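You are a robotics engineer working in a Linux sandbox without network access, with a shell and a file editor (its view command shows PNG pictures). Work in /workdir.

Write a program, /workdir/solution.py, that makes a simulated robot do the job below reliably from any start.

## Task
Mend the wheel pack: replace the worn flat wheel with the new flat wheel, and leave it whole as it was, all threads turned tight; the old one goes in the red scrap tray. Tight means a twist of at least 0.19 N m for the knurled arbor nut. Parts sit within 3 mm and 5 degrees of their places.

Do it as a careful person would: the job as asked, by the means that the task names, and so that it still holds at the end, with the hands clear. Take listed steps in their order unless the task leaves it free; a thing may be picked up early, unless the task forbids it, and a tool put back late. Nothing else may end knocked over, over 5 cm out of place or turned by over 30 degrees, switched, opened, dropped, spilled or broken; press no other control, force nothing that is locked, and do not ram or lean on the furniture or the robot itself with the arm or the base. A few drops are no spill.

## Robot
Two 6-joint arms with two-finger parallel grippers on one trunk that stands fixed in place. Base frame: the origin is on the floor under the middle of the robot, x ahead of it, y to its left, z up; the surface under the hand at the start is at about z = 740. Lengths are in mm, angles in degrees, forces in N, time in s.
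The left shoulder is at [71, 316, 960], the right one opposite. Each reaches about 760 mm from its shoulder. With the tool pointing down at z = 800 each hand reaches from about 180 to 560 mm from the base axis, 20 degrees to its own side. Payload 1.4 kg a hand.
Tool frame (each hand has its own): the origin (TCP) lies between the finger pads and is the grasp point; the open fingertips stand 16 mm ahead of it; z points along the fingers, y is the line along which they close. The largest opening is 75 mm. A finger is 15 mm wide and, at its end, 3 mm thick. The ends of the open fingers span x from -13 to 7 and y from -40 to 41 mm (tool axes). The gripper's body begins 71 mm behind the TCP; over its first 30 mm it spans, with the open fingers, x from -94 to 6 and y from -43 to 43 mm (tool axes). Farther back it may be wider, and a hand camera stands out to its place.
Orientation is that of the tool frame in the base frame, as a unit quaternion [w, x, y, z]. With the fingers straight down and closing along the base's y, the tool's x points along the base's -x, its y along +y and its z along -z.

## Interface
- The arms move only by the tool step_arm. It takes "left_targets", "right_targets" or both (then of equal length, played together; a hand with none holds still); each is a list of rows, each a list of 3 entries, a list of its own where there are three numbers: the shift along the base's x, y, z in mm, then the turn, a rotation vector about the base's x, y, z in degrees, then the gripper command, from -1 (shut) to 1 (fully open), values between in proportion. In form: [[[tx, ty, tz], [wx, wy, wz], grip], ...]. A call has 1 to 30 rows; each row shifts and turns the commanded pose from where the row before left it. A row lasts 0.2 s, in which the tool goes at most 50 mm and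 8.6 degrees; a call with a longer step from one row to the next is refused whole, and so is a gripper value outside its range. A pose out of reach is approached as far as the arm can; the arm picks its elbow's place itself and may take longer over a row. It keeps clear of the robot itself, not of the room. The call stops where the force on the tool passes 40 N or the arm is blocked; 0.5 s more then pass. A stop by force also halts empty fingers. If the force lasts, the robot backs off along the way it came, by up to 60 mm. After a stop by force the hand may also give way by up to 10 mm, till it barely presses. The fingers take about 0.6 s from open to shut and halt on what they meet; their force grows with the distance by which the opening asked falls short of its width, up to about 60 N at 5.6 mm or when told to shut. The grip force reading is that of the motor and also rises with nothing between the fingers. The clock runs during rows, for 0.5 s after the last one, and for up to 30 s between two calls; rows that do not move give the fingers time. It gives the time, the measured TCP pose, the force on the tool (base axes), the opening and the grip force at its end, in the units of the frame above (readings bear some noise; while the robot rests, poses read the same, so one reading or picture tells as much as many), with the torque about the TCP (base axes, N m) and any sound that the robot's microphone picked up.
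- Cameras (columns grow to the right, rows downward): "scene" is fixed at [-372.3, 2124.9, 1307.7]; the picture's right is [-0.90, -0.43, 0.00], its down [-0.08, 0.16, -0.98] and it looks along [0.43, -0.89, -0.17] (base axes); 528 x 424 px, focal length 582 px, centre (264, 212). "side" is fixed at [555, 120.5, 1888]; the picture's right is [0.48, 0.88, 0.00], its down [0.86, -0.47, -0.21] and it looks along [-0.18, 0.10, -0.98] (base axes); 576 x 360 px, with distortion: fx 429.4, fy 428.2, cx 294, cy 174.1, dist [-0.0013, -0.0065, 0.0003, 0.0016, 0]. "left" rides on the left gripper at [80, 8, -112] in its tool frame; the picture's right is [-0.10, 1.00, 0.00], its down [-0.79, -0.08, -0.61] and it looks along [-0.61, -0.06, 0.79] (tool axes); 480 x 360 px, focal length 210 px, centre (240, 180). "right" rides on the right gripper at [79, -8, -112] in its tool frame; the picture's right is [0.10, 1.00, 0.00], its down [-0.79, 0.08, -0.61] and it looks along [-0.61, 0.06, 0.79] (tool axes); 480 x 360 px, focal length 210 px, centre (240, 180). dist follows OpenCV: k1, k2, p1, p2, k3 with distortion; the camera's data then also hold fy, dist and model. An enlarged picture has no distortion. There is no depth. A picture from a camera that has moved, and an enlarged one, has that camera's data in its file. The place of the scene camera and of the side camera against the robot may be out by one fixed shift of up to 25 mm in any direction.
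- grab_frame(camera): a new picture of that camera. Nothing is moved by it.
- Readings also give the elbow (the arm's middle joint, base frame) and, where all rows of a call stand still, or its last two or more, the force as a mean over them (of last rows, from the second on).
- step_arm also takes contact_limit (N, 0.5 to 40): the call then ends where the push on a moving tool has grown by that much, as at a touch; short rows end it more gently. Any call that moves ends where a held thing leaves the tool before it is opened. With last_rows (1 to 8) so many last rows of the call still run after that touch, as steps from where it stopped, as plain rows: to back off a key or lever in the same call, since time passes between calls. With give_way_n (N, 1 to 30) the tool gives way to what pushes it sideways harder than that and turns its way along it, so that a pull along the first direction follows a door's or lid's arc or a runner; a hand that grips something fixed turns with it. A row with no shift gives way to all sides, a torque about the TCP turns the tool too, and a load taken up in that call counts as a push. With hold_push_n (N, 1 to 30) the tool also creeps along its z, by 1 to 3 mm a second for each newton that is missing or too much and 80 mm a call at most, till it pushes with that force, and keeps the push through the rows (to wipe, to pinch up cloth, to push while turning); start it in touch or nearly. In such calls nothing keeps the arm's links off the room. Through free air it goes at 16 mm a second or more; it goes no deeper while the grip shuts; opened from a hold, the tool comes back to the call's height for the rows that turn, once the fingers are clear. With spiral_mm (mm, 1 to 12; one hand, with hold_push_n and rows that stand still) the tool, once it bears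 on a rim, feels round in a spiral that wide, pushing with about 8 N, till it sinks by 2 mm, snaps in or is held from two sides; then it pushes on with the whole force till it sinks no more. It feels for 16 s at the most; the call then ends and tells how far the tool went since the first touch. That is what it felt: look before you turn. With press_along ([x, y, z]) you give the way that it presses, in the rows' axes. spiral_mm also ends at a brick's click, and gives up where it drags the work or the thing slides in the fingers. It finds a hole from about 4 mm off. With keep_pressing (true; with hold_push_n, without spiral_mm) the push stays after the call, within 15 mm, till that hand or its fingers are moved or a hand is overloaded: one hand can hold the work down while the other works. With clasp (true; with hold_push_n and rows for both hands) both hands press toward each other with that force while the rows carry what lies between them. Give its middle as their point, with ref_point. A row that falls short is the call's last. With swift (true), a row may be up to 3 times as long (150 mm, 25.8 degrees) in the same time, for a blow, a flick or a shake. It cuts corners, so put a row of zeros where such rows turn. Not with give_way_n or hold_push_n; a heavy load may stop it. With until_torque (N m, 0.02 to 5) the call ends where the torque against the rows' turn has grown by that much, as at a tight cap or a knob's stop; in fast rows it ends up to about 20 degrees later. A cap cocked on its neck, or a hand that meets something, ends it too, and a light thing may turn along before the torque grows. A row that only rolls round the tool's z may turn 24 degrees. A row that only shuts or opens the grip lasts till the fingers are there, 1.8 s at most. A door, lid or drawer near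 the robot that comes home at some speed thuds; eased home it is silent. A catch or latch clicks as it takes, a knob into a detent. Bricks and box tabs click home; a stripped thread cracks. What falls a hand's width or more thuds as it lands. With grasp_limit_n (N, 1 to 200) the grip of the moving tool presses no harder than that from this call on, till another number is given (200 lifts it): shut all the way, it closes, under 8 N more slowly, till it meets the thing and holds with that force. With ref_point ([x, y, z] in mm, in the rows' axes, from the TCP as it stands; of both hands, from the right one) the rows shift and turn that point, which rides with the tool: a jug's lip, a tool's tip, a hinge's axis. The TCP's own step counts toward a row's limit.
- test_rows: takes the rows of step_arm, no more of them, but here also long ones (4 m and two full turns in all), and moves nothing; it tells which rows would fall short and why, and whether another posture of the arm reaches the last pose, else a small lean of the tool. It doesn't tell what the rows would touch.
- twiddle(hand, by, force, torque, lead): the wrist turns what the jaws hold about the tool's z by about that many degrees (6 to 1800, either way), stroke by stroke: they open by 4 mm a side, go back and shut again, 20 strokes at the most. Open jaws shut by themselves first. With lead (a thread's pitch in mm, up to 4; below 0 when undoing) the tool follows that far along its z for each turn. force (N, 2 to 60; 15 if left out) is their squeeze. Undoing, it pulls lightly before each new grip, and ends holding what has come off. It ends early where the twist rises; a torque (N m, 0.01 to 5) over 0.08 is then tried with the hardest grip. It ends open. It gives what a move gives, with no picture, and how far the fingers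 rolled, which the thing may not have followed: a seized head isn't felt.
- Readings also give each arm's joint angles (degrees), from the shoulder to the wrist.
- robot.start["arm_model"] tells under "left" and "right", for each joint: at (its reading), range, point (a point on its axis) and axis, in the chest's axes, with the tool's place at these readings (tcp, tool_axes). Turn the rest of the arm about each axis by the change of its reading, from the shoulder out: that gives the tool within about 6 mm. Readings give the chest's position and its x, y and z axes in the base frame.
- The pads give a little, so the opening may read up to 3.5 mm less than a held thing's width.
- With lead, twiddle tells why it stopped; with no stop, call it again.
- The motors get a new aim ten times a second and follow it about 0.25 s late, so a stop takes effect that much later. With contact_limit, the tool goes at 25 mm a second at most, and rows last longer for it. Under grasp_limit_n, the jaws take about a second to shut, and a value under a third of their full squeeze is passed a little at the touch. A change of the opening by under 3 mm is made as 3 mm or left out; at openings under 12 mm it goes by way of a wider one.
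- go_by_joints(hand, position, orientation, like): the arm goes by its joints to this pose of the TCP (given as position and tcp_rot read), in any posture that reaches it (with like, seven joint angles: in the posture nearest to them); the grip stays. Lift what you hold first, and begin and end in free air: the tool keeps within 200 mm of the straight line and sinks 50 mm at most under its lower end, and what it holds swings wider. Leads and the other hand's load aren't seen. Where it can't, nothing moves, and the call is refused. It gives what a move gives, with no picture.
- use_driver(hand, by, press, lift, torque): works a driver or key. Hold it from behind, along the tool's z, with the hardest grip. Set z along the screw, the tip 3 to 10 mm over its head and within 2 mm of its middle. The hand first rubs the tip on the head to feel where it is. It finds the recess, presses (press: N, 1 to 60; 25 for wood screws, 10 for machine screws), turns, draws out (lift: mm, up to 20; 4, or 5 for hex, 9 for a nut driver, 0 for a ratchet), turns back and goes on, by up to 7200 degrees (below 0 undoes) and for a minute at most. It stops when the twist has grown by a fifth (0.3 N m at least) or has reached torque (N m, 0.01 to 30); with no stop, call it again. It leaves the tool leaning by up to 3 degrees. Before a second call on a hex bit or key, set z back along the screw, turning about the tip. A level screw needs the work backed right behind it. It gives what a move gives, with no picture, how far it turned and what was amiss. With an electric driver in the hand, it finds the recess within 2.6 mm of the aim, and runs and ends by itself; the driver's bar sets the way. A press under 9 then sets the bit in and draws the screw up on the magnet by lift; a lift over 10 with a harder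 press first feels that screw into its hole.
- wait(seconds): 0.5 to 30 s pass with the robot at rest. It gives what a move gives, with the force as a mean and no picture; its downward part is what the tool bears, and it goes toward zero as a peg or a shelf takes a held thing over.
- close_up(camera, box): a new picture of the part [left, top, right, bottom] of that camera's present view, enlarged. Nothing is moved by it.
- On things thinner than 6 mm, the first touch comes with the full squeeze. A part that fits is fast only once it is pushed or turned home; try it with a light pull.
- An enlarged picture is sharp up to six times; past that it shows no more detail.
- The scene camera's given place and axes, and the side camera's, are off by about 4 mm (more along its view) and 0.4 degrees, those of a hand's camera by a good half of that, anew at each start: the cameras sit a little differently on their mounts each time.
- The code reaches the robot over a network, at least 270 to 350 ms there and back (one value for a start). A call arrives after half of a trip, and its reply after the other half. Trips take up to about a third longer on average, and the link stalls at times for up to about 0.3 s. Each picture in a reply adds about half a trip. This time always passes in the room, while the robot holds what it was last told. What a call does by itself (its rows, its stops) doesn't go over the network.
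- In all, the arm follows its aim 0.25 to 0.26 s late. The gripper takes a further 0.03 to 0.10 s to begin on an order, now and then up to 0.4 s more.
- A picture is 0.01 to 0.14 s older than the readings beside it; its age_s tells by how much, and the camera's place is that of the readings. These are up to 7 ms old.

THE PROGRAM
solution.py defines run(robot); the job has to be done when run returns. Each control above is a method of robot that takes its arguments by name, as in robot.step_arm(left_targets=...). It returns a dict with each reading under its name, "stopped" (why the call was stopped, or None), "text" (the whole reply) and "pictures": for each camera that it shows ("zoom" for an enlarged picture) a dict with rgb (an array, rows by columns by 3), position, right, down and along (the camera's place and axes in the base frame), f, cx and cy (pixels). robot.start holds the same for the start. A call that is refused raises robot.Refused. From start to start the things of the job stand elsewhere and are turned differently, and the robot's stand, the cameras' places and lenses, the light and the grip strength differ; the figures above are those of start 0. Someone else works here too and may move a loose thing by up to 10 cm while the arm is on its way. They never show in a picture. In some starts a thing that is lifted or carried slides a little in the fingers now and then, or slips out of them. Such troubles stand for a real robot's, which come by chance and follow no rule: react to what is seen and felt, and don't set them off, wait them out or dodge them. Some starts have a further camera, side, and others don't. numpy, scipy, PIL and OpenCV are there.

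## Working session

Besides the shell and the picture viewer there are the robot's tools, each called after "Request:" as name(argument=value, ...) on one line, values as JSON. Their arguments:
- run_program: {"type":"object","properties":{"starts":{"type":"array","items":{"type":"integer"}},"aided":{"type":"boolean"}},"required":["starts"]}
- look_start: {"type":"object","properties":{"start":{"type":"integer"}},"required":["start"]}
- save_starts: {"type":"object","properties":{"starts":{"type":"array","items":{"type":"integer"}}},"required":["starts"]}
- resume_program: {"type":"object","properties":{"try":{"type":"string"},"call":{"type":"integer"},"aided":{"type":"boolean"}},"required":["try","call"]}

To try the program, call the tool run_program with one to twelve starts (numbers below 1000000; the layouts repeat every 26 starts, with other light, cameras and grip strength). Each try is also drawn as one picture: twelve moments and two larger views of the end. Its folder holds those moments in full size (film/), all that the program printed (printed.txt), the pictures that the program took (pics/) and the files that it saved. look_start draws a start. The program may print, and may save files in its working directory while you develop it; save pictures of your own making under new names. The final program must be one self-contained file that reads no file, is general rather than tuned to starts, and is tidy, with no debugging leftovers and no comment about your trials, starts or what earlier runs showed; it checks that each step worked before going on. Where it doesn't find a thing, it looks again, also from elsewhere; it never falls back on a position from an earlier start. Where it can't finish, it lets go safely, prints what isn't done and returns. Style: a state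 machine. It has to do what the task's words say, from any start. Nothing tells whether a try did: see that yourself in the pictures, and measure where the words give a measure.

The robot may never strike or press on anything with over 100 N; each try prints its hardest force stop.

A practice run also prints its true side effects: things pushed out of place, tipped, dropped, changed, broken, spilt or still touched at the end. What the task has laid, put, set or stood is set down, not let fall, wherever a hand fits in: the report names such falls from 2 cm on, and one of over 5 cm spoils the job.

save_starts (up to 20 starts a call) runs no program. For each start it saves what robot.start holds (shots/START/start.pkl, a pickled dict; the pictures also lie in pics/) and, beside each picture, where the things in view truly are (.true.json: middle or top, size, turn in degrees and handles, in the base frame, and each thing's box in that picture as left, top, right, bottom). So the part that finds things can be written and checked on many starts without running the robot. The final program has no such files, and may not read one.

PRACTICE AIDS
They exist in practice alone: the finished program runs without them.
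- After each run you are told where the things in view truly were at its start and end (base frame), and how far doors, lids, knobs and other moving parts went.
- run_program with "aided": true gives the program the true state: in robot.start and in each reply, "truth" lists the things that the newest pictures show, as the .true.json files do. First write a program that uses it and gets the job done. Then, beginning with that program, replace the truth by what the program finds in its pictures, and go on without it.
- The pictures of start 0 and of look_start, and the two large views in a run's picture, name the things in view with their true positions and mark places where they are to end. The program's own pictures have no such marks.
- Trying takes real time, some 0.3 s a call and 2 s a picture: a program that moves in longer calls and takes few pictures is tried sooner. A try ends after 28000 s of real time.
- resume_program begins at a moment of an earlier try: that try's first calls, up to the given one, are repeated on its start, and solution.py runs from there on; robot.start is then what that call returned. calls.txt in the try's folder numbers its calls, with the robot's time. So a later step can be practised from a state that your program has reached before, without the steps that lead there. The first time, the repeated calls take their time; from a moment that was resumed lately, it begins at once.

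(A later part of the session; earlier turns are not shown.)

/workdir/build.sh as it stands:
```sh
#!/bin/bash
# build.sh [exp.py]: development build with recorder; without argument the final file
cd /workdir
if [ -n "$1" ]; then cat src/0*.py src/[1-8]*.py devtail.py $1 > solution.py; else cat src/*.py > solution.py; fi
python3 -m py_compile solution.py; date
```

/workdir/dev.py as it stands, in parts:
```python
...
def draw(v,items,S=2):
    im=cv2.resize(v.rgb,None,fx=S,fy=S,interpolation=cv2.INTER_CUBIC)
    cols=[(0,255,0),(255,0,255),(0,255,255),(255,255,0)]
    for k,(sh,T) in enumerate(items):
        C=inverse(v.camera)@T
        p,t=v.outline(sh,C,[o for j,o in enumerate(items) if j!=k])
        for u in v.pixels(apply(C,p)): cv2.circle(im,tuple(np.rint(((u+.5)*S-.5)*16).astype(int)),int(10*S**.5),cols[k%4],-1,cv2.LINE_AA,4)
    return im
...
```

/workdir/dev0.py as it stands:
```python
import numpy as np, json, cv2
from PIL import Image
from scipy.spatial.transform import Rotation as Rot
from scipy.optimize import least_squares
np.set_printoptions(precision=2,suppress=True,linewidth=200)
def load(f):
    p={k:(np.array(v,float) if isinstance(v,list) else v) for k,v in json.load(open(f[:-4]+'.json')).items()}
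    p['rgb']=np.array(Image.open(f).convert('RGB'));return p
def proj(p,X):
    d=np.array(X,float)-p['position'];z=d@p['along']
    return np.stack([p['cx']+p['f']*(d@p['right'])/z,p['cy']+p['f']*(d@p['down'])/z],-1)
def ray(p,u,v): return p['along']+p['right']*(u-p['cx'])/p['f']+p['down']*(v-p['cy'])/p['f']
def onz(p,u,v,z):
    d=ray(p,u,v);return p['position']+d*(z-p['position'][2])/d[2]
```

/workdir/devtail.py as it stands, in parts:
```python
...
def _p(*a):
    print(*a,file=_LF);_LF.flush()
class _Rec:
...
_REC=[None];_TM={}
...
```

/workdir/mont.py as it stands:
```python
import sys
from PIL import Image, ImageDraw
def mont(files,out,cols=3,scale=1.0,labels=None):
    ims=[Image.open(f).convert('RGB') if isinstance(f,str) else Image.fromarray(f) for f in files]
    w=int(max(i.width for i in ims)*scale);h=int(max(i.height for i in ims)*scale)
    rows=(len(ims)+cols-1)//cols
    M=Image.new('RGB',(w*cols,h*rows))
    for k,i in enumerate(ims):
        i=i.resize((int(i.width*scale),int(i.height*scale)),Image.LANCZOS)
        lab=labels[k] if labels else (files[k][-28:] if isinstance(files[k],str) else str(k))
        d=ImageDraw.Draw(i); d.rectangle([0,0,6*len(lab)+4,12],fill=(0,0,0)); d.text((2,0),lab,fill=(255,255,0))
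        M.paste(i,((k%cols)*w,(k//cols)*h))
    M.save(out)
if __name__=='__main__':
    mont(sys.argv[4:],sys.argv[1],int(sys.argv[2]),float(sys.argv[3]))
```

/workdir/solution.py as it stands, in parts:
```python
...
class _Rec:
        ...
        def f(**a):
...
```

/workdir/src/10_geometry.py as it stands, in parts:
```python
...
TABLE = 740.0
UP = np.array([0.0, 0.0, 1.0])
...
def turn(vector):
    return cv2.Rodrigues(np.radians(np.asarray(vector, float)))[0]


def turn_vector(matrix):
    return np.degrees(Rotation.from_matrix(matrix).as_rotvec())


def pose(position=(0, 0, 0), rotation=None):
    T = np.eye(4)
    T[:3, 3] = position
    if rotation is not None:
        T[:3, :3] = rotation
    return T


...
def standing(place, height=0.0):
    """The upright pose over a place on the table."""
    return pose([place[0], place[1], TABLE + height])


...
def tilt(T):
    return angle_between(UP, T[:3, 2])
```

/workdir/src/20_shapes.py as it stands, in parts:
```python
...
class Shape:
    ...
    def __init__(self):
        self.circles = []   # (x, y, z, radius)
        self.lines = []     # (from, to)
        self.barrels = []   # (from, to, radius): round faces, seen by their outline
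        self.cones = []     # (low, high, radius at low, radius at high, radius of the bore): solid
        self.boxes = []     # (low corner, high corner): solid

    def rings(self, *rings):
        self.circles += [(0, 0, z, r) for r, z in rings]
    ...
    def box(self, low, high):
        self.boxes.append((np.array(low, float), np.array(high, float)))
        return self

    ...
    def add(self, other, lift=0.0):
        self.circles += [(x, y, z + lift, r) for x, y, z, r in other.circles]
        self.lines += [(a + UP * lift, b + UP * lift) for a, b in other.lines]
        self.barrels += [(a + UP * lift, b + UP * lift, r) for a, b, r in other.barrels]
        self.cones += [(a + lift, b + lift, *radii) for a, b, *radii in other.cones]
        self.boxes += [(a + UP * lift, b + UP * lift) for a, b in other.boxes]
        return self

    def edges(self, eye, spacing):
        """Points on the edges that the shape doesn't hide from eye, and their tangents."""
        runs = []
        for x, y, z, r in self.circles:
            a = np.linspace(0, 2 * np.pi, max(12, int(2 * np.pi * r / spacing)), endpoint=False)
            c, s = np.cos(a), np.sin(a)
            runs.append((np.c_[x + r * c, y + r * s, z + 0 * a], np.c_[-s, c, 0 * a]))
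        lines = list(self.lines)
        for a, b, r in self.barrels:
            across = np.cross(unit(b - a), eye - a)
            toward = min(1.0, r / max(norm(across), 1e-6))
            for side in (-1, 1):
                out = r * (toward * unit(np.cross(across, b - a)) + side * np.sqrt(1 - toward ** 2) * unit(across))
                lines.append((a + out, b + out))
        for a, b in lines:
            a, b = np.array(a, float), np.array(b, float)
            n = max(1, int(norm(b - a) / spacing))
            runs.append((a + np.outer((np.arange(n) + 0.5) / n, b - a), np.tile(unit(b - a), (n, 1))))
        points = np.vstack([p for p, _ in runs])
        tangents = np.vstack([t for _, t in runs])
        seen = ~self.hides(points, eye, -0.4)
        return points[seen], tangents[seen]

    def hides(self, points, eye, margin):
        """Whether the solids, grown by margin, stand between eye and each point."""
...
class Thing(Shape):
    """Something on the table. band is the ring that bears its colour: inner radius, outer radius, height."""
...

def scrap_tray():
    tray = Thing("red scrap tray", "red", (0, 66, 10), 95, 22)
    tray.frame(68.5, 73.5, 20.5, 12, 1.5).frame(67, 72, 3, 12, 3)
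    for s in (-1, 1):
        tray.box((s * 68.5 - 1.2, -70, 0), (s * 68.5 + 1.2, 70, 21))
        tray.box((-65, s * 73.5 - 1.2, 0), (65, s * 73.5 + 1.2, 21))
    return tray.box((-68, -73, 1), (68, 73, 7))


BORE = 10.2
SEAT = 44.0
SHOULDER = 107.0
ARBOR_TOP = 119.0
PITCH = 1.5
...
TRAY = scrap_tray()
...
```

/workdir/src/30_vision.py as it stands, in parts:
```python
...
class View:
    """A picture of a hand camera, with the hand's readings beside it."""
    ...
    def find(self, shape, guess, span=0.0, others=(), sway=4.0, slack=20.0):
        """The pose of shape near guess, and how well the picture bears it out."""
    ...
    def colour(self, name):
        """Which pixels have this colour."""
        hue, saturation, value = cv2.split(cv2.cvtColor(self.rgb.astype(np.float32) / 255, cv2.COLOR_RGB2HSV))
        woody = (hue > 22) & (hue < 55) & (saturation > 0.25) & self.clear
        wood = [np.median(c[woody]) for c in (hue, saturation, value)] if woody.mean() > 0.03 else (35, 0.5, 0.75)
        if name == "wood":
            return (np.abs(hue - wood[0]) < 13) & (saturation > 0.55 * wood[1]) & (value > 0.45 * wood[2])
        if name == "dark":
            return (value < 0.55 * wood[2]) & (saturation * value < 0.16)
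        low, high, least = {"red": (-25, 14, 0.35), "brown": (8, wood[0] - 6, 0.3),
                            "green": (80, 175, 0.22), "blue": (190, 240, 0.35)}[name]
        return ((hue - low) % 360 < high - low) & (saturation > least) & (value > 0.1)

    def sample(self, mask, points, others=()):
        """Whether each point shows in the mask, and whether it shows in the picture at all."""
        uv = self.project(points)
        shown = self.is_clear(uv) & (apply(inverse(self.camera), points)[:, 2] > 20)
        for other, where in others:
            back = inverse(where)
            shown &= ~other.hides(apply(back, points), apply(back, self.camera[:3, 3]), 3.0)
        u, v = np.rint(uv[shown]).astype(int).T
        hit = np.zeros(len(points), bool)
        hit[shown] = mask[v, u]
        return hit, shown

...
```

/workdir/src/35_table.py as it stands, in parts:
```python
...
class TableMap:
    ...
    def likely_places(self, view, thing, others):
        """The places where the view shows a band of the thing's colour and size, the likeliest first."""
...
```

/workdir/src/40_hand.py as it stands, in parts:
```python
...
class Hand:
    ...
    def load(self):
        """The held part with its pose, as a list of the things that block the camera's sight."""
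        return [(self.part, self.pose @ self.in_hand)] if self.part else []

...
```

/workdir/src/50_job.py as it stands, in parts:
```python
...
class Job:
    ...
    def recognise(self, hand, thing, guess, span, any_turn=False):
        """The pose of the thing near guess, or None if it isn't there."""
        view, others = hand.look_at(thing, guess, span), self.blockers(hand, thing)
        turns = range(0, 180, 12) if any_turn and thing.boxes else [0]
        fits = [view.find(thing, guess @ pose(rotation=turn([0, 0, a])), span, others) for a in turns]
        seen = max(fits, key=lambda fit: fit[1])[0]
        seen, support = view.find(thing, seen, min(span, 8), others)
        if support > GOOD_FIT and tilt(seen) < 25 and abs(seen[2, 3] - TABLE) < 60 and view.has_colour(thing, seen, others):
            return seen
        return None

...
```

View /workdir/v/a.png

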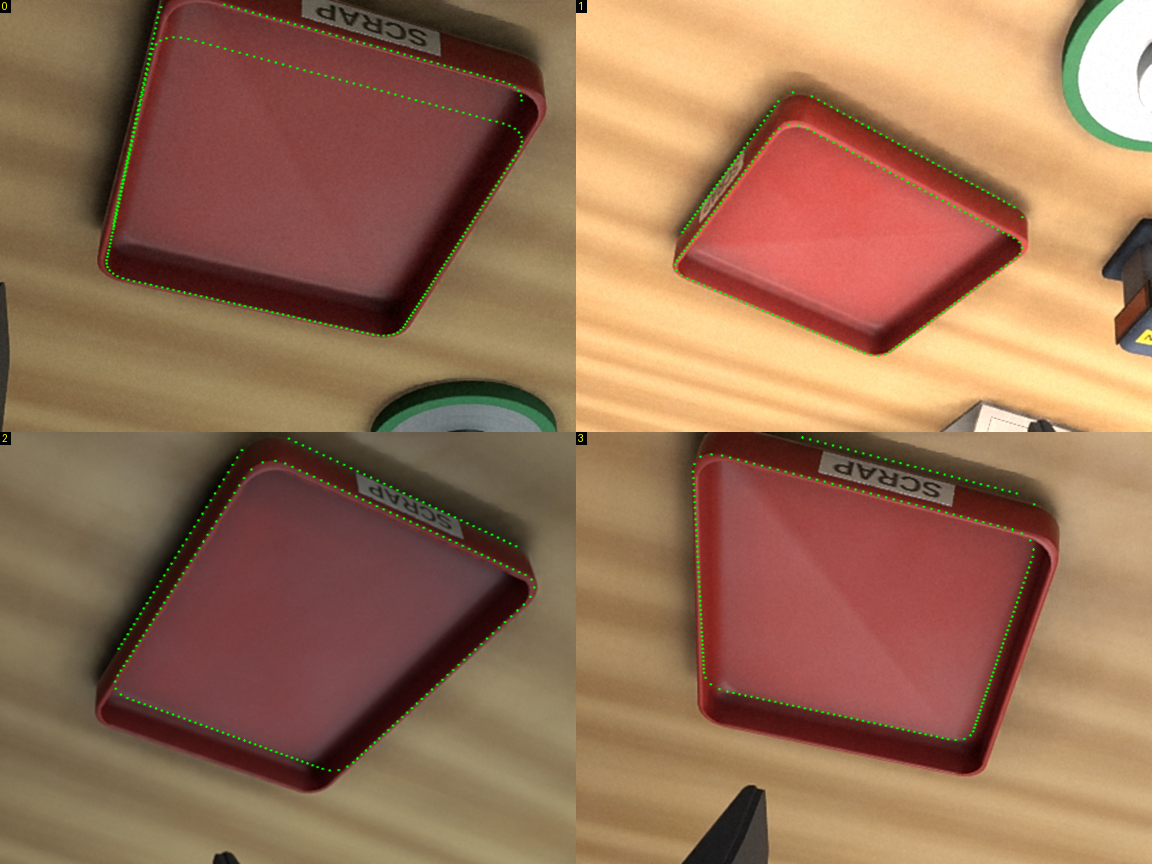

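```bash
cd /workdir && python3 - <<'EOF'
p='src/20_shapes.py';s=open(p).read()
a=s.index("def scrap_tray");b=s.index("BORE = 10.2")
s=s[:a]+'''def scrap_tray():
    tray = Thing("red scrap tray", "red", (0, 66, 10), 98, 22)
    tray.by_outline = True
    a = np.radians(np.add.outer([0, 90, 180, 270], [0.1, 30, 60, 89.9]).ravel())
    rim = np.c_[60 * np.sign(np.cos(a)) + 10 * np.cos(a), 65 * np.sign(np.sin(a)) + 10 * np.sin(a), 0 * a]
    for z in (0.8, 21.4):
        tray.lines += zip(rim + UP * z, np.roll(rim, 1, 0) + UP * z)
    for x, y in ((69.8, 66), (67, 72), (61, 74.8)):
        tray.box((-x, -y, 0.8), (x, y, 21.4))
    return tray


'''+s[b:]
s=s.replace('''        self.boxes = []     # (low corner, high corner): solid
''','''        self.boxes = []     # (low corner, high corner): solid
        self.by_outline = False
''')
s=s.replace('''        seen = ~self.hides(points, eye, -0.4)
''','''        seen = ~self.hides(points, eye, -0.4)
        if self.by_outline:
            seen &= ~self.hides(points, 2 * points - eye, -0.4)
''')
open(p,'w').write(s)
p='src/30_vision.py';s=open(p).read()
s=s.replace('''    def sample(self, mask, points, others=()):''','''    def keep_outlines(self, colour):
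        """From now on the only edges are the outlines of the patches of this colour."""
        patches = ndimage.binary_fill_holes(ndimage.binary_closing(cv2.medianBlur(np.uint8(self.colour(colour)), 3), iterations=2))
        self.tone = cv2.GaussianBlur(np.dstack([np.float32(60 + 60 * patches)] * 3), (0, 0), 1.0)

    def sample(self, mask, points, others=()):''')
s=s.replace('"red": (-25, 14, 0.35)','"red": (-30, 14, 0.25)')
open(p,'w').write(s)
EOF
cat > traytest.py <<'EOF'
from dev import *
ims=[]
for s in (1,8,18,22):
  for nm in ('012_zoom','011_right'):
    v=View(load(f'runs/008_start{s}/pics/{nm}.png'),pose([0,0,5000]),0);v.clear[3:-3,3:-3]=True
    P=TableMap().likely_places(v,TRAY,[])[0]
    v.keep_outlines('red')
    fits=[v.find(TRAY,standing(P)@pose(rotation=turn([0,0,a])),35) for a in range(0,180,12)];print(np.array([f[1] for f in fits]))
    T=max(fits,key=lambda f:f[1])[0]
    T,sc=v.find(TRAY,T,8);print(s,P,T[:3,3],turn_vector(T[:3,:3]),tilt(T),sc)
    v.rgb=(v.rgb*.5+v.tone).astype(np.uint8)
    ims.append(draw(v,[(TRAY,T)],1))
mont(ims,'v/a.png',4,.7)
EOF
python3 traytest.py
```

```text
[0.69 0.69 0.29 0.05 0.06 0.31 0.66 0.66 0.81 0.6  0.29 0.06 0.06 0.68 0.69]
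1 [ 596. -252.] [ 535.68 -259.62  758.41] [-1.77 -1.86 89.49] 2.3176791291657954 0.8125667429612424
[0.79 0.78 0.76 0.35 0.18 0.82 0.83 0.84 0.84 0.83 0.37 0.31 0.37 0.79 0.79]
1 [ 592. -252.] [ 539.63 -259.72  753.61] [-0.7  -0.3  89.43] 0.6853834360168883 0.8389593445583824
[0.79 0.27 0.08 0.1  0.25 0.52 0.57 0.6  0.72 0.08 0.11 0.08 0.78 0.78 0.79]
8 [ 512. -236.] [ 548.44 -223.56  698.41] [  0.53   6.1  -13.34] 6.104420581077993 0.7852627737621296
[0.94 0.93 0.38 0.22 0.91 0.93 0.94 0.93 0.93 0.92 0.22 0.9  0.92 0.94 0.94]
8 [ 508. -236.] [ 558.82 -220.09  686.05] [  8.86   0.28 166.13] 6.064757307458019 0.942675717127711
[0.65 0.66 0.34 0.06 0.06 0.32 0.77 0.77 0.76 0.52 0.07 0.06 0.06 0.63 0.65]
18 [ 468. -140.] [ 432.75 -144.15  744.2 ] [ 1.4  -2.35 86.48] 2.4869765031820132 0.7702202510555366
[0.79 0.77 0.71 0.16 0.15 0.82 0.83 0.84 0.83 0.82 0.25 0.17 0.78 0.79 0.8 ]
18 [ 464. -140.] [ 435.32 -142.9   739.73] [ 1.37 -0.75 86.25] 1.4194497982729408 0.8365332431353822
[0.67 0.67 0.37 0.07 0.06 0.28 0.29 0.82 0.82 0.65 0.22 0.06 0.07 0.3  0.65]
22 [ 560. -328.] [ 526.02 -332.48  742.31] [ 1.68 -0.72 92.86] 1.6334260417802802 0.8171613965645546
[0.79 0.78 0.77 0.39 0.17 0.38 0.84 0.84 0.84 0.84 0.84 0.18 0.32 0.74 0.77]
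22 [ 556. -332.] [ 529.01 -332.86  738.5 ] [ 2.9   0.59 92.9 ] 2.6496761283217327 0.8437153528745599
```

View /workdir/v/a.png

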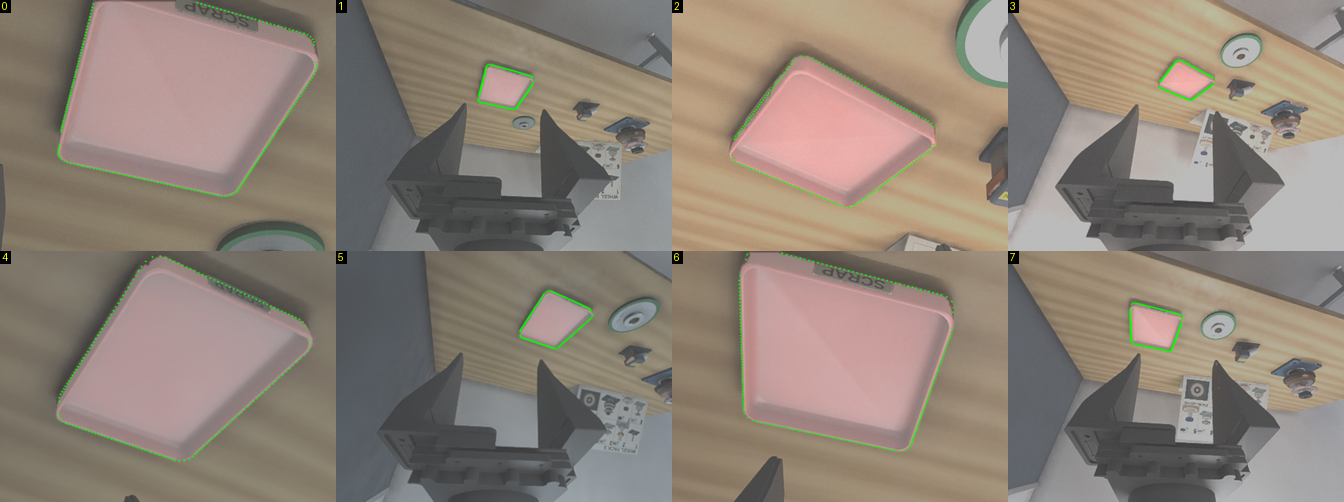

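```bash
cd /workdir && cat > t.py <<'EOF'
from dev import *
ims=[]
for s in (1,8,18,22):
    v=View(load(f'runs/008_start{s}/pics/011_right.png'),pose([0,0,5000]),0);v.clear[3:-3,3:-3]=True
    im=v.rgb//3
    for c,col in (('wood',(90,90,0)),('red',(255,0,0)),('green',(0,255,0)),('blue',(0,0,255)),('brown',(255,128,0)),('dark',(255,255,255))): im[v.colour(c)]=col
    ims.append(im[:200])
mont(ims,'v/a.png',2,1.3)
EOF
python3 t.py
```

```text
(no output)
```

View /workdir/v/a.png

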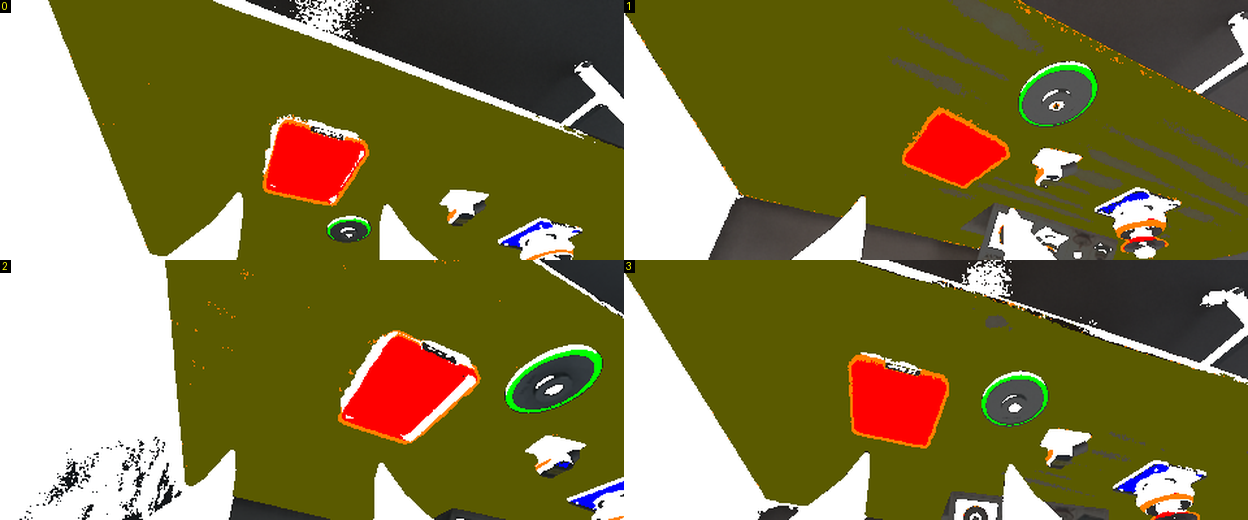

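```bash
cd /workdir && python3 - <<'EOF'
p='src/20_shapes.py';s=open(p).read()
s=s.replace('(0, 66, 10), 98, 22)','(0, 80, 10), 98, 22)')
open(p,'w').write(s)
p='src/30_vision.py';s=open(p).read()
s=s.replace("return (np.abs(hue - wood[0]) < 13) & (saturation > 0.55 * wood[1]) & (value > 0.45 * wood[2])","return (hue > wood[0] - 13) & (hue < 66) & (saturation > 0.45 * wood[1]) & (value > 0.45 * wood[2])")
open(p,'w').write(s)
p='src/50_job.py';s=open(p).read()
s=s.replace('''        turns = range(0, 180, 12) if any_turn''','''        if thing.by_outline:
            view.keep_outlines(thing.colour)
        turns = range(0, 180, 12) if any_turn''')
s=s.replace("abs(seen[2, 3] - TABLE) < 60","abs(seen[2, 3] - TABLE) < 90")
open(p,'w').write(s)
EOF
cat > exp_full.py <<'EOF'
def run(robot):
    robot=_REC[0]=_Rec(robot)
    try: Job(robot).run()
    finally: _p(_TM,'cpu',_time.process_time())
EOF
./build.sh exp_full.py; nproc; df -h /workdir | tail -1
```

```text
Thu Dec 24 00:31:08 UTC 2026
2
/dev/vda        252G  1.6G   80G   2% /
```

Request:
run_program(starts=[1,8,22])

```text
start 1: the program ran to its end; ended at 339 s after 152 calls; force stops 0; side effects: none; picture: runs/009_start1/film.png
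truly, at the start (base frame, mm): new flat wheel middle [678.0, -112.0, 750.0], turned -5.0 degrees; bevel wheel middle [553.0, 315.0, 814.0], turned -90.0 degrees; thick spacer middle [553.0, 315.0, 828.0], turned -90.0 degrees; dish wheel middle [553.0, 315.0, 841.0], turned -90.0 degrees; knurled arbor nut middle [553.0, 315.0, 857.0], turned -90.0 degrees; worn flat wheel middle [553.0, 315.0, 794.0], turned -90.0 degrees; red scrap tray top [513.0, -255.0, 744.0], turned -90.0 degrees; red scrap tray middle [513.0, -255.0, 751.0], turned -90.0 degrees; desk code reader middle [503.0, 55.0, 769.0], turned -80.0 degrees
truly, at the end (base frame, mm): new flat wheel middle [678.0, -112.0, 750.0], turned -5.0 degrees; bevel wheel middle [553.0, 315.0, 814.0], turned -90.0 degrees; thick spacer middle [553.0, 315.0, 828.0], turned -89.0 degrees; dish wheel middle [553.0, 315.0, 841.0], turned 72.0 degrees; knurled arbor nut middle [553.0, 315.0, 866.0], turned 169.0 degrees; worn flat wheel middle [553.0, 315.0, 794.0], turned -90.0 degrees; red scrap tray top [513.0, -255.0, 744.0], turned -90.0 degrees; wheel pack leaflet middle [828.0, 280.0, 873.0], turned -76.0 degrees; desk code reader middle [503.0, 55.0, 769.0], turned -80.0 degrees; red scrap tray middle [513.0, -255.0, 751.0], turned -90.0 degrees
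unscrew: the nut doesn't come off

start 8: the program ran to its end; ended at 281 s after 142 calls; force stops 0; side effects: none; picture: runs/009_start8/film.png
truly, at the start (base frame, mm): new flat wheel middle [398.0, -139.0, 750.0], turned 9.0 degrees; bevel wheel middle [553.0, 215.0, 814.0], turned -90.0 degrees; thick spacer middle [553.0, 215.0, 828.0], turned -90.0 degrees; dish wheel middle [553.0, 215.0, 841.0], turned -90.0 degrees; knurled arbor nut middle [553.0, 215.0, 857.0], turned -90.0 degrees; worn flat wheel middle [553.0, 215.0, 794.0], turned -90.0 degrees; red scrap tray top [564.0, -223.0, 744.0], turned -10.0 degrees; desk code reader middle [503.0, -45.0, 769.0], turned -80.0 degrees
truly, at the end (base frame, mm): new flat wheel middle [398.0, -139.0, 750.0], turned 9.0 degrees; bevel wheel middle [553.0, 215.0, 814.0], turned -90.0 degrees; thick spacer middle [553.0, 215.0, 828.0], turned -90.0 degrees; dish wheel middle [553.0, 215.0, 841.0], turned -91.0 degrees; knurled arbor nut middle [544.0, 217.0, 863.0], turned 106.0 degrees; worn flat wheel middle [553.0, 215.0, 794.0], turned -90.0 degrees; red scrap tray top [564.0, -223.0, 744.0], turned -10.0 degrees; wheel pack leaflet middle [793.0, 142.0, 873.0], turned -93.0 degrees; desk code reader middle [503.0, -45.0, 769.0], turned -80.0 degrees; red scrap tray middle [564.0, -223.0, 751.0], turned -10.0 degrees
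unscrew: the knurled arbor nut doesn't show on the arbor

start 22: the program ran to its end; ended at 344 s after 152 calls; force stops 0; side effects: none; picture: runs/009_start22/film.png
truly, at the start (base frame, mm): new flat wheel middle [448.0, -177.0, 750.0], turned -69.0 degrees; bevel wheel middle [553.0, 215.0, 814.0], turned -90.0 degrees; thick spacer middle [553.0, 215.0, 828.0], turned -90.0 degrees; dish wheel middle [553.0, 215.0, 841.0], turned -90.0 degrees; knurled arbor nut middle [553.0, 215.0, 857.0], turned -90.0 degrees; worn flat wheel middle [553.0, 215.0, 794.0], turned -90.0 degrees; red scrap tray top [513.0, -355.0, 744.0], turned -90.0 degrees; desk code reader middle [503.0, -45.0, 769.0], turned -80.0 degrees
truly, at the end (base frame, mm): new flat wheel middle [448.0, -177.0, 750.0], turned -69.0 degrees; bevel wheel middle [553.0, 215.0, 814.0], turned -90.0 degrees; thick spacer middle [553.0, 215.0, 828.0], turned -89.0 degrees; dish wheel middle [554.0, 215.0, 841.0], turned -126.0 degrees; knurled arbor nut middle [553.0, 215.0, 866.0], turned 133.0 degrees; worn flat wheel middle [553.0, 215.0, 794.0], turned -90.0 degrees; red scrap tray top [513.0, -355.0, 744.0], turned -90.0 degrees; desk code reader middle [503.0, -45.0, 769.0], turned -80.0 degrees; wheel pack leaflet middle [817.0, 30.0, 873.0], turned -83.0 degrees; red scrap tray middle [513.0, -355.0, 751.0], turned -90.0 degrees
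unscrew: the nut doesn't come off
```

```bash
cd /workdir && ls -la --time-style=full-iso runs/009_start*/log.txt; cut -c1-260 runs/009_start1/log.txt | head -40; echo ...; cut -c1-260 runs/009_start1/log.txt | tail -22
```

```text
-rw-r--r-- 1 agent agent 19989 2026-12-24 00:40:00.102928727 +0000 runs/009_start1/log.txt
-rw-r--r-- 1 agent agent 19921 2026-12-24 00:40:06.150928982 +0000 runs/009_start22/log.txt
-rw-r--r-- 1 agent agent 18493 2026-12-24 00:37:22.270922070 +0000 runs/009_start8/log.txt
== survey (call 0, cpu 0) ['worn flat wheel', 'bevel wheel', 'thick spacer', 'dish wheel', 'knurled arbor nut'] []
#1 t2 step l n6 [  81.  -182.4    0. ] [ -3.1 -23.9 -12.1]  -> [299.7, 317.4, 1021.0] F [2.6, 1.5, 2.7] T [-0.02, 0.08, -0.05] w 75.0 0.1  
#2 t4 step r n5 [-100.3  -20.4  135.7] [  2.4 -23.5  11.7]  -> [302.9, -320.6, 1020.0] F [3.3, 1.1, 3.0] T [-0.04, -0.04, -0.07] w 75.0 0.0  
  @3 find fingers span 7 s=0.93 at [ 299.6   316.08 1018.58] d [-0.1  -1.32 -2.42] rot [ 0.01 -0.03 -0.01]
  @4 find fingers span 7 s=0.94 at [ 301.6  -320.09 1019.93] d [-1.3   0.51 -0.07] rot [-0.21 -0.08  0.1 ]
  @7 find wheel pack span 8 s=0.74 at [558.35 319.71 747.97] d [-0.   -0.01  0.01] rot [-0.01 -0.   -0.05]
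  @10 find red scrap tray span 8 s=0.79 at [ 537.44 -262.02  757.31] d [-0.44  0.    0.  ] rot [-0.02 -0.33 -0.16]
  @13 find new flat wheel span 8 s=0.84 at [ 689.82 -123.44  745.4 ] d [-0.01 -0.    0.01] rot [-0.   -0.   -0.04]
== unscrew (call 15, cpu 7) ['worn flat wheel', 'bevel wheel', 'thick spacer', 'dish wheel', 'knurled arbor nut'] []
#16 t19 step l n8 [ 253.2   -2.2 -113. ] [  8.7   7.  -65.8]  -> [552.9, 312.7, 904.9] F [-8.3, -1.0, -1.0] T [-0.01, -0.03, 0.02] w 56.0 0.0  
  @17 find wheel pack span 8 s=0.81 at [554.25 312.14 739.15] d [ 0.65 -3.89 -0.85] rot [-0.43 -0.23 -0.45]
#18 t21 step l n4 [ -0.   -2.6 -36.7] [-0.4 -0.2 -0.5]  -> [550.4, 312.8, 868.7] F [10.4, 0.7, 1.6] T [0.05, 0.06, 0.01] w 56.0 0.1  
  @19 find wheel pack span 8 s=0.78 at [554.49 316.6  740.71] d [0.89 0.58 0.71] rot [ 0.08 -0.23  0.21]
#20 t23 step l n1 [0.4 0.4 0.7] [ 0.1 -0.2  0.2]  -> [553.2, 313.2, 871.1] F [-8.2, 0.1, -1.2] T [0.0, -0.04, 0.03] w 56.0 0.1  
#21 t25 step l n2 [0. 0. 0.] [0. 0. 0.] {'grasp_limit_n': 30.0} -> [553.8, 312.7, 869.9] F [0.7, 0.0, 0.2] T [-0.03, 0.09, -0.01] w 36.5 27.3  
#22 t30 step l n20 [ 0.1 -3.6  0.7] [ -4.   -1.1 159.9]  -> [553.6, 314.9, 870.6] F [-2.6, 0.5, -0.5] T [0.07, 0.34, -0.1] w 36.2 26.1  
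#23 t34 step l n13 [-0.1  3.6  0. ] [   4.     1.1 -159.9] {'swift': True} -> [555.0, 315.4, 871.8] F [0.1, -0.5, 0.9] T [0.03, 0.0, 0.04] w 62.1 0.0  
  @24 find wheel pack span 8 s=0.76 at [553.16 315.91 739.45] d [-0.44 -0.12 -0.55] rot [-0.09  0.09 -0.14]
#25 t36 step l n1 [-0.2  0.1 -0.6] [-0.1  0.1 -0.1]  -> [554.5, 315.9, 871.6] F [8.2, 0.5, 1.5] T [-0.01, 0.1, 0.05] w 62.1 0.0  
#26 t38 step l n2 [0. 0. 0.] [0. 0. 0.] {'grasp_limit_n': 30.0} -> [553.7, 315.4, 870.3] F [-0.6, -0.2, -0.6] T [0.0, -0.17, 0.02] w 37.1 27.2  
#27 t43 step l n20 [ 0.1 -3.6  0.7] [ -3.8  -0.9 160. ]  -> [552.8, 311.9, 871.1] F [-2.5, 0.7, -0.2] T [-0.02, 0.08, -0.09] w 37.0 26.1  
#28 t47 step l n13 [-0.1  3.6  0. ] [   3.8    0.9 -160. ] {'swift': True} -> [554.4, 315.6, 871.6] F [-7.4, -0.5, -1.4] T [0.05, -0.04, 0.05] w 62.0 0.1  
  @29 find wheel pack span 8 s=0.76 at [553.34 315.91 739.79] d [-0.26 -0.12 -0.21] rot [-0.03  0.11 -0.01]
#30 t48 step l n1 [-0.  -0.  -0.3] [-0.   0.1 -0. ]  -> [554.1, 315.9, 871.5] F [-6.3, -0.4, -0.6] T [0.04, -0.01, 0.04] w 62.0 0.0  
#31 t51 step l n2 [0. 0. 0.] [0. 0. 0.] {'grasp_limit_n': 30.0} -> [553.6, 314.6, 869.4] F [-7.3, 0.4, -0.6] T [-0.03, -0.3, -0.02] w 37.3 27.5  
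#32 t56 step l n20 [ 0.1 -3.6  0.7] [ -3.5  -0.8 160. ]  -> [553.3, 313.4, 869.9] F [-3.4, 0.6, 0.5] T [0.0, -0.13, -0.13] w 37.3 27.4  
#33 t60 step l n13 [-0.1  3.6  0. ] [   3.5    0.8 -160. ] {'swift': True} -> [554.4, 316.2, 871.1] F [-10.2, 0.2, -1.0] T [0.08, -0.03, 0.04] w 62.3 0.0  
  @34 find wheel pack span 8 s=0.76 at [553.45 316.56 739.7 ] d [-0.15  0.53 -0.3 ] rot [ 0.06  0.1  -0.02]
#35 t61 step l n1 [ 0.1  0.4 -0.2] [ 0.1  0.1 -0. ]  -> [554.9, 316.7, 871.1] F [-6.4, -0.7, -1.7] T [0.03, -0.01, 0.03] w 62.3 0.0  
#36 t64 step l n2 [0. 0. 0.] [0. 0. 0.] {'grasp_limit_n': 30.0} -> [553.6, 316.4, 869.9] F [-7.2, -0.8, -0.3] T [0.02, -0.29, -0.03] w 36.6 26.5  
#37 t68 step l n20 [ 0.1 -3.6  0.7] [ -3.2  -1.  160. ]  -> [553.3, 312.1, 870.1] F [0.5, 0.3, 1.6] T [-0.04, -0.07, -0.07] w 36.5 25.5  
#38 t72 step l n13 [-0.1  3.6  0. ] [   3.2    1.  -160. ] {'swift': True} -> [554.0, 315.2, 870.4] F [-10.4, -0.3, -1.3] T [0.02, -0.04, 0.04] w 62.5 0.1  
  @39 find wheel pack span 8 s=0.76 at [553.64 315.72 740.03] d [ 0.04 -0.3   0.03] rot [-0.02 -0.07  0.03]
#40 t74 step l n1 [-0.1 -0.3 -0. ] [-0.  -0.1  0. ]  -> [553.2, 314.4, 869.1] F [6.1, -0.2, 0.2] T [-0.01, 0.03, -0.01] w 62.5 0.1  
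#41 t76 step l n2 [0. 0. 0.] [0. 0. 0.] {'grasp_limit_n': 30.0} -> [553.6, 314.8, 869.9] F [-0.3, 0.5, -0.5] T [0.0, -0.04, -0.03] w 37.1 26.9  
#42 t81 step l n20 [ 0.1 -3.6  0.7] [ -3.4  -0.9 160. ]  -> [553.4, 312.5, 871.0] F [11.0, 0.6, 4.1] T [-0.04, 0.0, -0.04] w 37.0 26.2  
#43 t85 step l n13 [-0.1  3.6  0. ] [   3.4    0.9 -160. ] {'swift': True} -> [553.9, 314.7, 871.4] F [-0.2, -0.2, -0.5] T [0.01, -0.04, 0.05] w 62.0 0.0  
  @44 find wheel pack span 8 s=0.76 at [553.83 315.75 740.73] d [ 0.23 -0.27  0.73] rot [ 0.06 -0.05  0.14]
#45 t87 step l n1 [ 0.1 -0.4  0.7] [ 0.1 -0.1  0.1]  -> [553.9, 314.4, 871.3] F [3.7, 0.1, 1.6] T [0.03, 0.02, -0.02] w 62.0 0.1  
#46 t89 step l n2 [0. 0. 0.] [0. 0. 0.] {'grasp_limit_n': 30.0} -> [553.6, 314.1, 870.4] F [-6.5, -0.7, -0.3] T [-0.04, -0.03, 0.0] w 37.3 27.3  
...
#134 t295 step l n2 [0. 0. 0.] [0. 0. 0.] {'grasp_limit_n': 30.0} -> [553.3, 316.0, 866.0] F [-5.1, 0.2, -0.1] T [-0.01, -0.03, 0.01] w 38.0 26.8  
#135 t299 step l n20 [ 0.1 -3.6  0.7] [ -2.5  -1.5 160. ]  -> [553.2, 311.6, 865.1] F [-12.1, 0.5, 0.6] T [-0.11, -0.06, -0.08] w 38.0 27.2  
#136 t301 step l n5 [-0.6 -1.2 -7.9] [-0.   0.1  0.6]  -> [553.0, 311.0, 863.6] F [-3.5, 1.0, 5.5] T [-0.11, -0.04, -0.04] w 38.0 26.9  
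#137 t302 step l n1 [-0.2 -0.6 -7.5] [ 0.1 -0.3  0.1]  -> [552.8, 310.9, 861.9] F [3.5, 0.7, 17.5] T [-0.1, 0.18, -0.07] w 38.0 27.3  
#138 t307 step l n13 [ 0.7  5.4 15.4] [   2.5    1.6 -160.7] {'swift': True} -> [553.9, 315.6, 866.6] F [8.6, 0.3, 0.0] T [-0.06, 0.08, 0.06] w 61.9 0.1  
  @139 find wheel pack span 8 s=0.76 at [555.24 314.68 741.53] d [ 1.65 -1.34  1.53] rot [-0.41 -0.49  0.19]
#140 t308 step l n1 [ 0.6 -0.5  1.4] [-0.4 -0.5  0.2]  -> [554.8, 315.6, 868.0] F [-5.2, -0.1, -0.5] T [0.02, -0.02, 0.01] w 61.9 0.0  
#141 t311 step l n2 [0. 0. 0.] [0. 0. 0.] {'grasp_limit_n': 30.0} -> [554.2, 315.5, 868.4] F [6.2, -0.6, 3.5] T [0.02, 0.01, 0.0] w 36.7 27.8  
#142 t315 step l n20 [ 0.1 -3.6  0.7] [ -3.8  -0.3 160. ]  -> [553.8, 313.4, 868.1] F [9.5, 0.0, 4.0] T [-0.09, 0.0, -0.06] w 36.6 27.6  
#143 t317 step l n4 [-0.6  1.  -7. ] [0.5 0.4 0.3]  -> [553.2, 313.5, 866.4] F [-5.5, 1.5, 7.2] T [-0.06, 0.09, -0.05] w 36.5 26.7  
#144 t319 step l n1 [-0.6  0.1 -7.7] [0.2 0.1 0.6]  -> [553.1, 313.2, 864.1] F [2.8, 0.1, 17.8] T [-0.09, 0.23, -0.03] w 36.5 33.5  
#145 t323 step l n13 [ 1.1  2.4 14.7] [   3.2   -0.  -160.8] {'swift': True} -> [554.5, 315.7, 866.9] F [13.0, 0.9, 0.5] T [-0.03, 0.1, 0.06] w 62.5 0.1  
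  @146 find wheel pack span 8 s=0.76 at [554.01 316.94 740.43] d [0.42 0.92 0.43] rot [-0.03 -0.17  0.12]
#147 t325 step l n1 [ 0.1  1.  -0. ] [-0.  -0.2  0.1]  -> [554.1, 316.5, 866.1] F [-1.1, -0.7, 0.4] T [0.01, 0.0, 0.04] w 62.5 0.0  
#148 t327 step l n2 [0. 0. 0.] [0. 0. 0.] {'grasp_limit_n': 30.0} -> [553.5, 316.2, 867.1] F [6.1, 0.7, 1.8] T [0.03, 0.04, -0.01] w 37.4 27.6  
#149 t332 step l n20 [ 0.1 -3.6  0.7] [ -4.3  -0.3 159.9]  -> [553.4, 312.9, 867.5] F [-12.5, -0.1, -0.9] T [-0.05, -0.02, -0.07] w 37.4 27.1  
#150 t334 step l n5 [-1.  -0.4 -8.2] [0.4 0.3 0.4]  -> [553.3, 312.8, 865.4] F [4.1, -0.3, 10.0] T [-0.06, 0.21, -0.01] w 37.4 27.2  
#151 t335 step l n1 [-0.1 -0.1 -8.1] [ 0.2 -0.1  0.4]  -> [553.0, 313.1, 863.8] F [3.3, -0.4, 18.5] T [0.08, 0.46, 0.05] w 37.4 27.7  
#152 t339 step l n13 [ 1.   4.1 16.3] [   3.7    0.2 -160.7] {'swift': True} -> [554.7, 316.7, 867.9] F [1.7, -0.2, -0.5] T [-0.06, -0.05, 0.05] w 62.4 0.0  
!!  unscrew Setback("the nut doesn't come off")
== recover (call 152, cpu 16) ['worn flat wheel', 'bevel wheel', 'thick spacer', 'dish wheel', 'knurled arbor nut'] []
{'step_arm': array([116.  , 453.64]), 'close_up': array([28. , 27.6]), 'grab_frame': array([ 8.  , 10.68])} cpu 16.227038439
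```

```bash
cd /workdir && cut -c1-260 runs/009_start8/log.txt | tail -42
```

```text
#104 t208 step l n1 [ 0.7  0.5 -1.1] [-0.3 -0.2  0.1]  -> [551.4, 214.6, 870.8] F [9.8, -1.5, 5.0] T [0.22, 0.3, -0.05] w 37.4 26.6  
#105 t209 step l n1 [ 0.3  0.  -5.6] [-0.2 -0.4  0.1]  -> [551.3, 214.5, 869.3] F [7.4, -2.7, 10.3] T [0.23, 0.26, -0.08] w 37.4 26.8  
#106 t212 step l n11 [-0.5  2.7  6.7] [  -1.3   -4.8 -130.1] {'swift': True} -> [549.1, 218.9, 870.2] F [-5.3, 1.3, -1.5] T [0.03, 0.02, 0.02] w 61.6 0.1  
  @107 find wheel pack span 8 s=0.75 at [555.09 216.68 740.13] d [-0.1  -0.06  0.13] rot [0.01 0.06 0.06]
#108 t214 step l n1 [ 0.  -0.1  0.4] [0.  0.1 0.1]  -> [549.1, 219.0, 870.1] F [-3.6, 1.4, -0.9] T [0.02, 0.02, 0.01] w 61.6 0.1  
#109 t216 step l n2 [0. 0. 0.] [0. 0. 0.] {'grasp_limit_n': 30.0} -> [550.7, 218.1, 869.9] F [6.7, -0.5, 2.7] T [-0.03, 0.3, -0.02] w 36.7 25.7  
#110 t220 step l n16 [-0.5 -3.2  0.5] [  2.    5.3 129.9]  -> [551.3, 215.0, 870.0] F [-9.9, 1.2, 0.1] T [0.02, -0.05, -0.07] w 36.7 25.2  
#111 t221 step l n2 [ 0.9  1.  -2.5] [ 0.1 -0.5  0.4]  -> [551.5, 215.1, 869.9] F [8.7, -1.3, 7.2] T [0.14, 0.05, -0.01] w 36.7 25.5  
#112 t222 step l n1 [ 0.2  0.1 -6.1] [-0.1 -0.6  0.1]  -> [551.5, 215.2, 869.1] F [6.7, -1.2, 11.7] T [0.22, 0.17, -0.07] w 36.7 25.6  
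#113 t226 step l n11 [-0.5  2.1  8.6] [  -1.9   -4.2 -130.4] {'swift': True} -> [549.6, 218.5, 869.7] F [-8.8, 1.8, -1.2] T [-0.03, -0.01, 0.05] w 62.4 0.1  
  @114 find wheel pack span 8 s=0.75 at [555.14 217.44 739.62] d [-0.05  0.7  -0.38] rot [ 0.1  -0.03  0.01]
#115 t228 step l n1 [-0.1  0.5 -0.9] [ 0.1 -0.   0. ]  -> [549.1, 219.1, 868.4] F [5.9, -0.6, 1.2] T [-0.01, 0.04, -0.04] w 62.4 0.1  
#116 t230 step l n2 [0. 0. 0.] [0. 0. 0.] {'grasp_limit_n': 30.0} -> [550.2, 219.0, 868.5] F [6.9, -1.5, 2.3] T [0.0, 0.06, 0.0] w 37.4 26.0  
#117 t234 step l n16 [-0.5 -3.2  0.5] [  2.    5.1 129.9]  -> [551.2, 214.4, 868.9] F [-10.3, 1.8, 1.1] T [-0.06, -0.03, -0.05] w 37.4 25.8  
#118 t235 step l n2 [ 0.9 -0.1 -3.2] [-0.3 -0.4  0.3]  -> [551.3, 214.2, 868.7] F [8.2, -1.7, 5.4] T [0.01, 0.11, -0.06] w 37.4 25.9  
#119 t236 step l n1 [ 0.1 -0.2 -6.2] [-0.1 -0.2  0.2]  -> [551.3, 215.2, 866.5] F [6.3, -2.3, 12.3] T [0.22, 0.17, 0.02] w 37.4 26.2  
#120 t239 step l n11 [-0.4  3.5  9.4] [  -1.5   -4.5 -130.4] {'swift': True} -> [548.8, 219.2, 869.0] F [8.2, -1.3, 0.9] T [0.05, 0.01, 0.09] w 62.4 0.0  
  @121 find wheel pack span 8 s=0.74 at [555.43 215.85 740.93] d [ 0.24 -0.89  0.93] rot [-0.08 -0.06 -0.13]
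#122 t241 step l n1 [ 0.1 -0.7  0.6] [-0.1 -0.1 -0.1]  -> [549.6, 219.0, 869.5] F [-4.6, 1.2, -0.3] T [0.01, 0.0, 0.01] w 62.4 0.1  
#123 t244 step l n2 [0. 0. 0.] [0. 0. 0.] {'grasp_limit_n': 30.0} -> [550.3, 218.9, 869.0] F [-5.5, 1.2, 0.2] T [0.04, -0.02, -0.03] w 37.4 25.9  
#124 t248 step l n16 [-0.5 -3.2  0.5] [  1.8   5.3 129.9]  -> [551.0, 214.6, 868.3] F [-11.1, 1.1, -0.4] T [-0.01, -0.01, -0.03] w 37.4 26.5  
#125 t249 step l n3 [ 0.6  0.8 -4.9] [-0.2 -0.4  0.5]  -> [551.3, 214.9, 867.8] F [6.2, -2.5, 5.4] T [0.12, 0.1, -0.04] w 37.4 26.3  
#126 t250 step l n1 [ 0.3  0.3 -6.5] [-0.3 -0.8  0.3]  -> [551.3, 214.9, 866.2] F [4.2, -1.7, 10.9] T [0.1, 0.16, -0.01] w 37.4 26.3  
#127 t253 step l n11 [-0.3  2.1 11.4] [  -1.2   -4.1 -130.7] {'swift': True} -> [549.3, 219.1, 869.6] F [-11.6, 0.6, -1.1] T [0.08, -0.02, 0.03] w 62.4 0.0  
  @128 find wheel pack span 8 s=0.74 at [554.96 217.48 738.84] d [-0.23  0.74 -1.16] rot [0.01 0.12 0.19]
#129 t255 step l n1 [ 0.   0.7 -1.7] [0.  0.1 0.2]  -> [548.4, 219.0, 867.6] F [2.4, -0.4, 0.7] T [0.02, 0.03, 0.02] w 62.4 0.1  
#130 t258 step l n2 [0. 0. 0.] [0. 0. 0.] {'grasp_limit_n': 30.0} -> [550.2, 219.3, 867.4] F [-2.2, 0.4, -0.8] T [0.04, -0.03, 0.02] w 36.7 28.1  
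#131 t262 step l n16 [-0.5 -3.2  0.5] [  2.1   5.2 129.9]  -> [551.1, 215.2, 868.0] F [-3.7, -0.6, 0.9] T [-0.03, -0.01, -0.06] w 36.7 28.0  
#132 t263 step l n3 [ 0.6  0.7 -4. ] [-0.3 -0.6  0.3]  -> [551.3, 215.3, 867.3] F [5.9, -2.1, 6.0] T [0.14, 0.1, 0.01] w 36.7 28.8  
#133 t264 step l n1 [ 0.2  0.1 -6.7] [-0.5 -0.7  0.2]  -> [551.3, 215.5, 866.0] F [4.7, -2.7, 12.4] T [0.17, 0.18, -0.01] w 36.7 28.0  
#134 t267 step l n11 [-0.3  2.4 10.7] [  -1.2   -4.1 -130.4] {'swift': True} -> [549.6, 219.8, 868.3] F [7.9, -0.5, 0.7] T [-0.01, 0.05, 0.06] w 62.4 0.1  
  @135 find wheel pack span 8 s=0.75 at [555.62 215.79 740.82] d [ 0.43 -0.95  0.82] rot [ 0.04 -0.23 -0.11]
#136 t269 step l n1 [-0.1 -1.   0.1] [ 0.  -0.2 -0.1]  -> [549.0, 218.4, 867.3] F [3.2, -0.6, 0.8] T [-0.02, 0.0, 0.0] w 62.4 0.0  
#137 t271 step l n2 [0. 0. 0.] [0. 0. 0.] {'grasp_limit_n': 30.0} -> [549.9, 218.4, 866.5] F [6.6, -0.9, -1.0] T [-0.02, 0.01, -0.02] w 37.4 27.1  
#138 t275 step l n16 [-0.5 -3.2  0.5] [  1.6   5.1 129.9]  -> [547.8, 214.4, 868.4] F [4.1, -1.1, -0.2] T [0.02, -0.02, -0.04] w 37.4 26.4  
#139 t276 step l n3 [-2.6  0.9 -4.3] [-0.2  0.   0.5]  -> [546.9, 215.1, 866.4] F [8.6, -1.7, 4.9] T [0.09, -0.11, -0.05] w 37.4 26.3  
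#140 t278 step l n1 [-0.9  0.7 -8. ] [-0.  -0.   0.2]  -> [546.5, 215.5, 864.6] F [3.8, -0.7, 11.9] T [0.02, -0.13, 0.04] w 37.4 26.3  
#141 t281 step l n11 [ 4.1  1.6 12.3] [  -1.4   -5.2 -130.6] {'swift': True} -> [549.0, 219.1, 869.4] F [9.5, -1.7, 0.0] T [0.07, 0.08, 0.07] w 62.4 0.1  
  @142 find wheel pack span 8 s=0.74 at [555.97 217.34 740.89] d [0.78 0.6  0.89] rot [ 0.07 -0.02 -0.04]
!!  unscrew Setback("the knurled arbor nut doesn't show on the arbor")
== recover (call 142, cpu 16) ['worn flat wheel', 'bevel wheel', 'thick spacer', 'dish wheel', 'knurled arbor nut'] []
{'step_arm': array([106.  , 295.38]), 'close_up': array([28.  , 28.16]), 'grab_frame': array([ 8.  , 10.83])} cpu 16.255512676
```

```bash
cd /workdir && sed -n 20,24p runs/009_start1/calls.txt | cut -c1-700; python3 - <<'EOF'
import re,numpy as np
np.set_printoptions(precision=1,suppress=True)
for run in ('009_start1','009_start8'):
    aim=None
    for l in open(f'/workdir/runs/{run}/log.txt'):
        m=re.match(r'#(\d+) t\d+ step l n(\d+) \[(.*?)\] \[(.*?)\].*-> (\[.*?\])',l)
        if not m: continue
        d=np.array(m[3].split(),float);p=np.array(eval(m[5]))
        aim=p if aim is None else aim+d
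        if int(m[2])>9 and 'swift' in l: print(m[1],aim-p)
EOF
```

```text
20 22.9 s step_arm
21 24.9 s step_arm
22 29.7 s step_arm
23 33.7 s step_arm
24 34.0 s close_up
23 [-1.7 -2.4  0.9]
28 [-1.3 -2.5  1.2]
33 [-1.3 -3.1  2.1]
38 [-0.8 -1.7  3.3]
43 [-0.8 -1.5  3. ]
48 [-0.8 -2.1  4.8]
53 [-0.7 -2.1  5.3]
58 [-1.1 -2.9  5.6]
63 [-0.9 -2.7  5.8]
68 [-0.8 -1.5  6.5]
75 [-0.3 -2.5  8.7]
82 [-0.3 -2.9  9.3]
89 [-0.9 -1.8  9.2]
96 [-0.9 -2.2  9.9]
103 [-1.1 -1.7 10.7]
110 [-0.4 -1.9 12.2]
117 [-0.6 -2.  13.2]
124 [-1.  -2.  13.4]
131 [ 0.  -3.1 14.1]
138 [-0.6 -1.7 14.1]
145 [-0.6 -2.4 15.9]
152 [-0.7 -2.4 15.6]
23 [-1.2  0.3  0. ]
28 [-1.6  0.8  0.4]
33 [-0.8  0.2  2.1]
38 [-0.   1.2  1.8]
43 [-1.5  0.4  2.2]
48 [-0.5  0.1  2. ]
53 [-0.1  1.4  4.3]
58 [-0.2  1.1  4.2]
63 [-0.2 -0.4  3.6]
68 [-0.   0.   4.6]
73 [0.7 0.5 5.2]
78 [-0.8 -0.7  5.5]
85 [ 0.1 -0.3  6.3]
92 [-0.6 -0.8  6.6]
99 [ 0.7 -0.6  6.8]
106 [ 1.2 -0.2  7.1]
113 [0.8 0.1 8.5]
120 [ 1.6 -0.1  8.8]
127 [ 1.3 -0.7  9.3]
134 [ 1.  -0.7  9.4]
141 [ 1.6 -1.   8.9]
```

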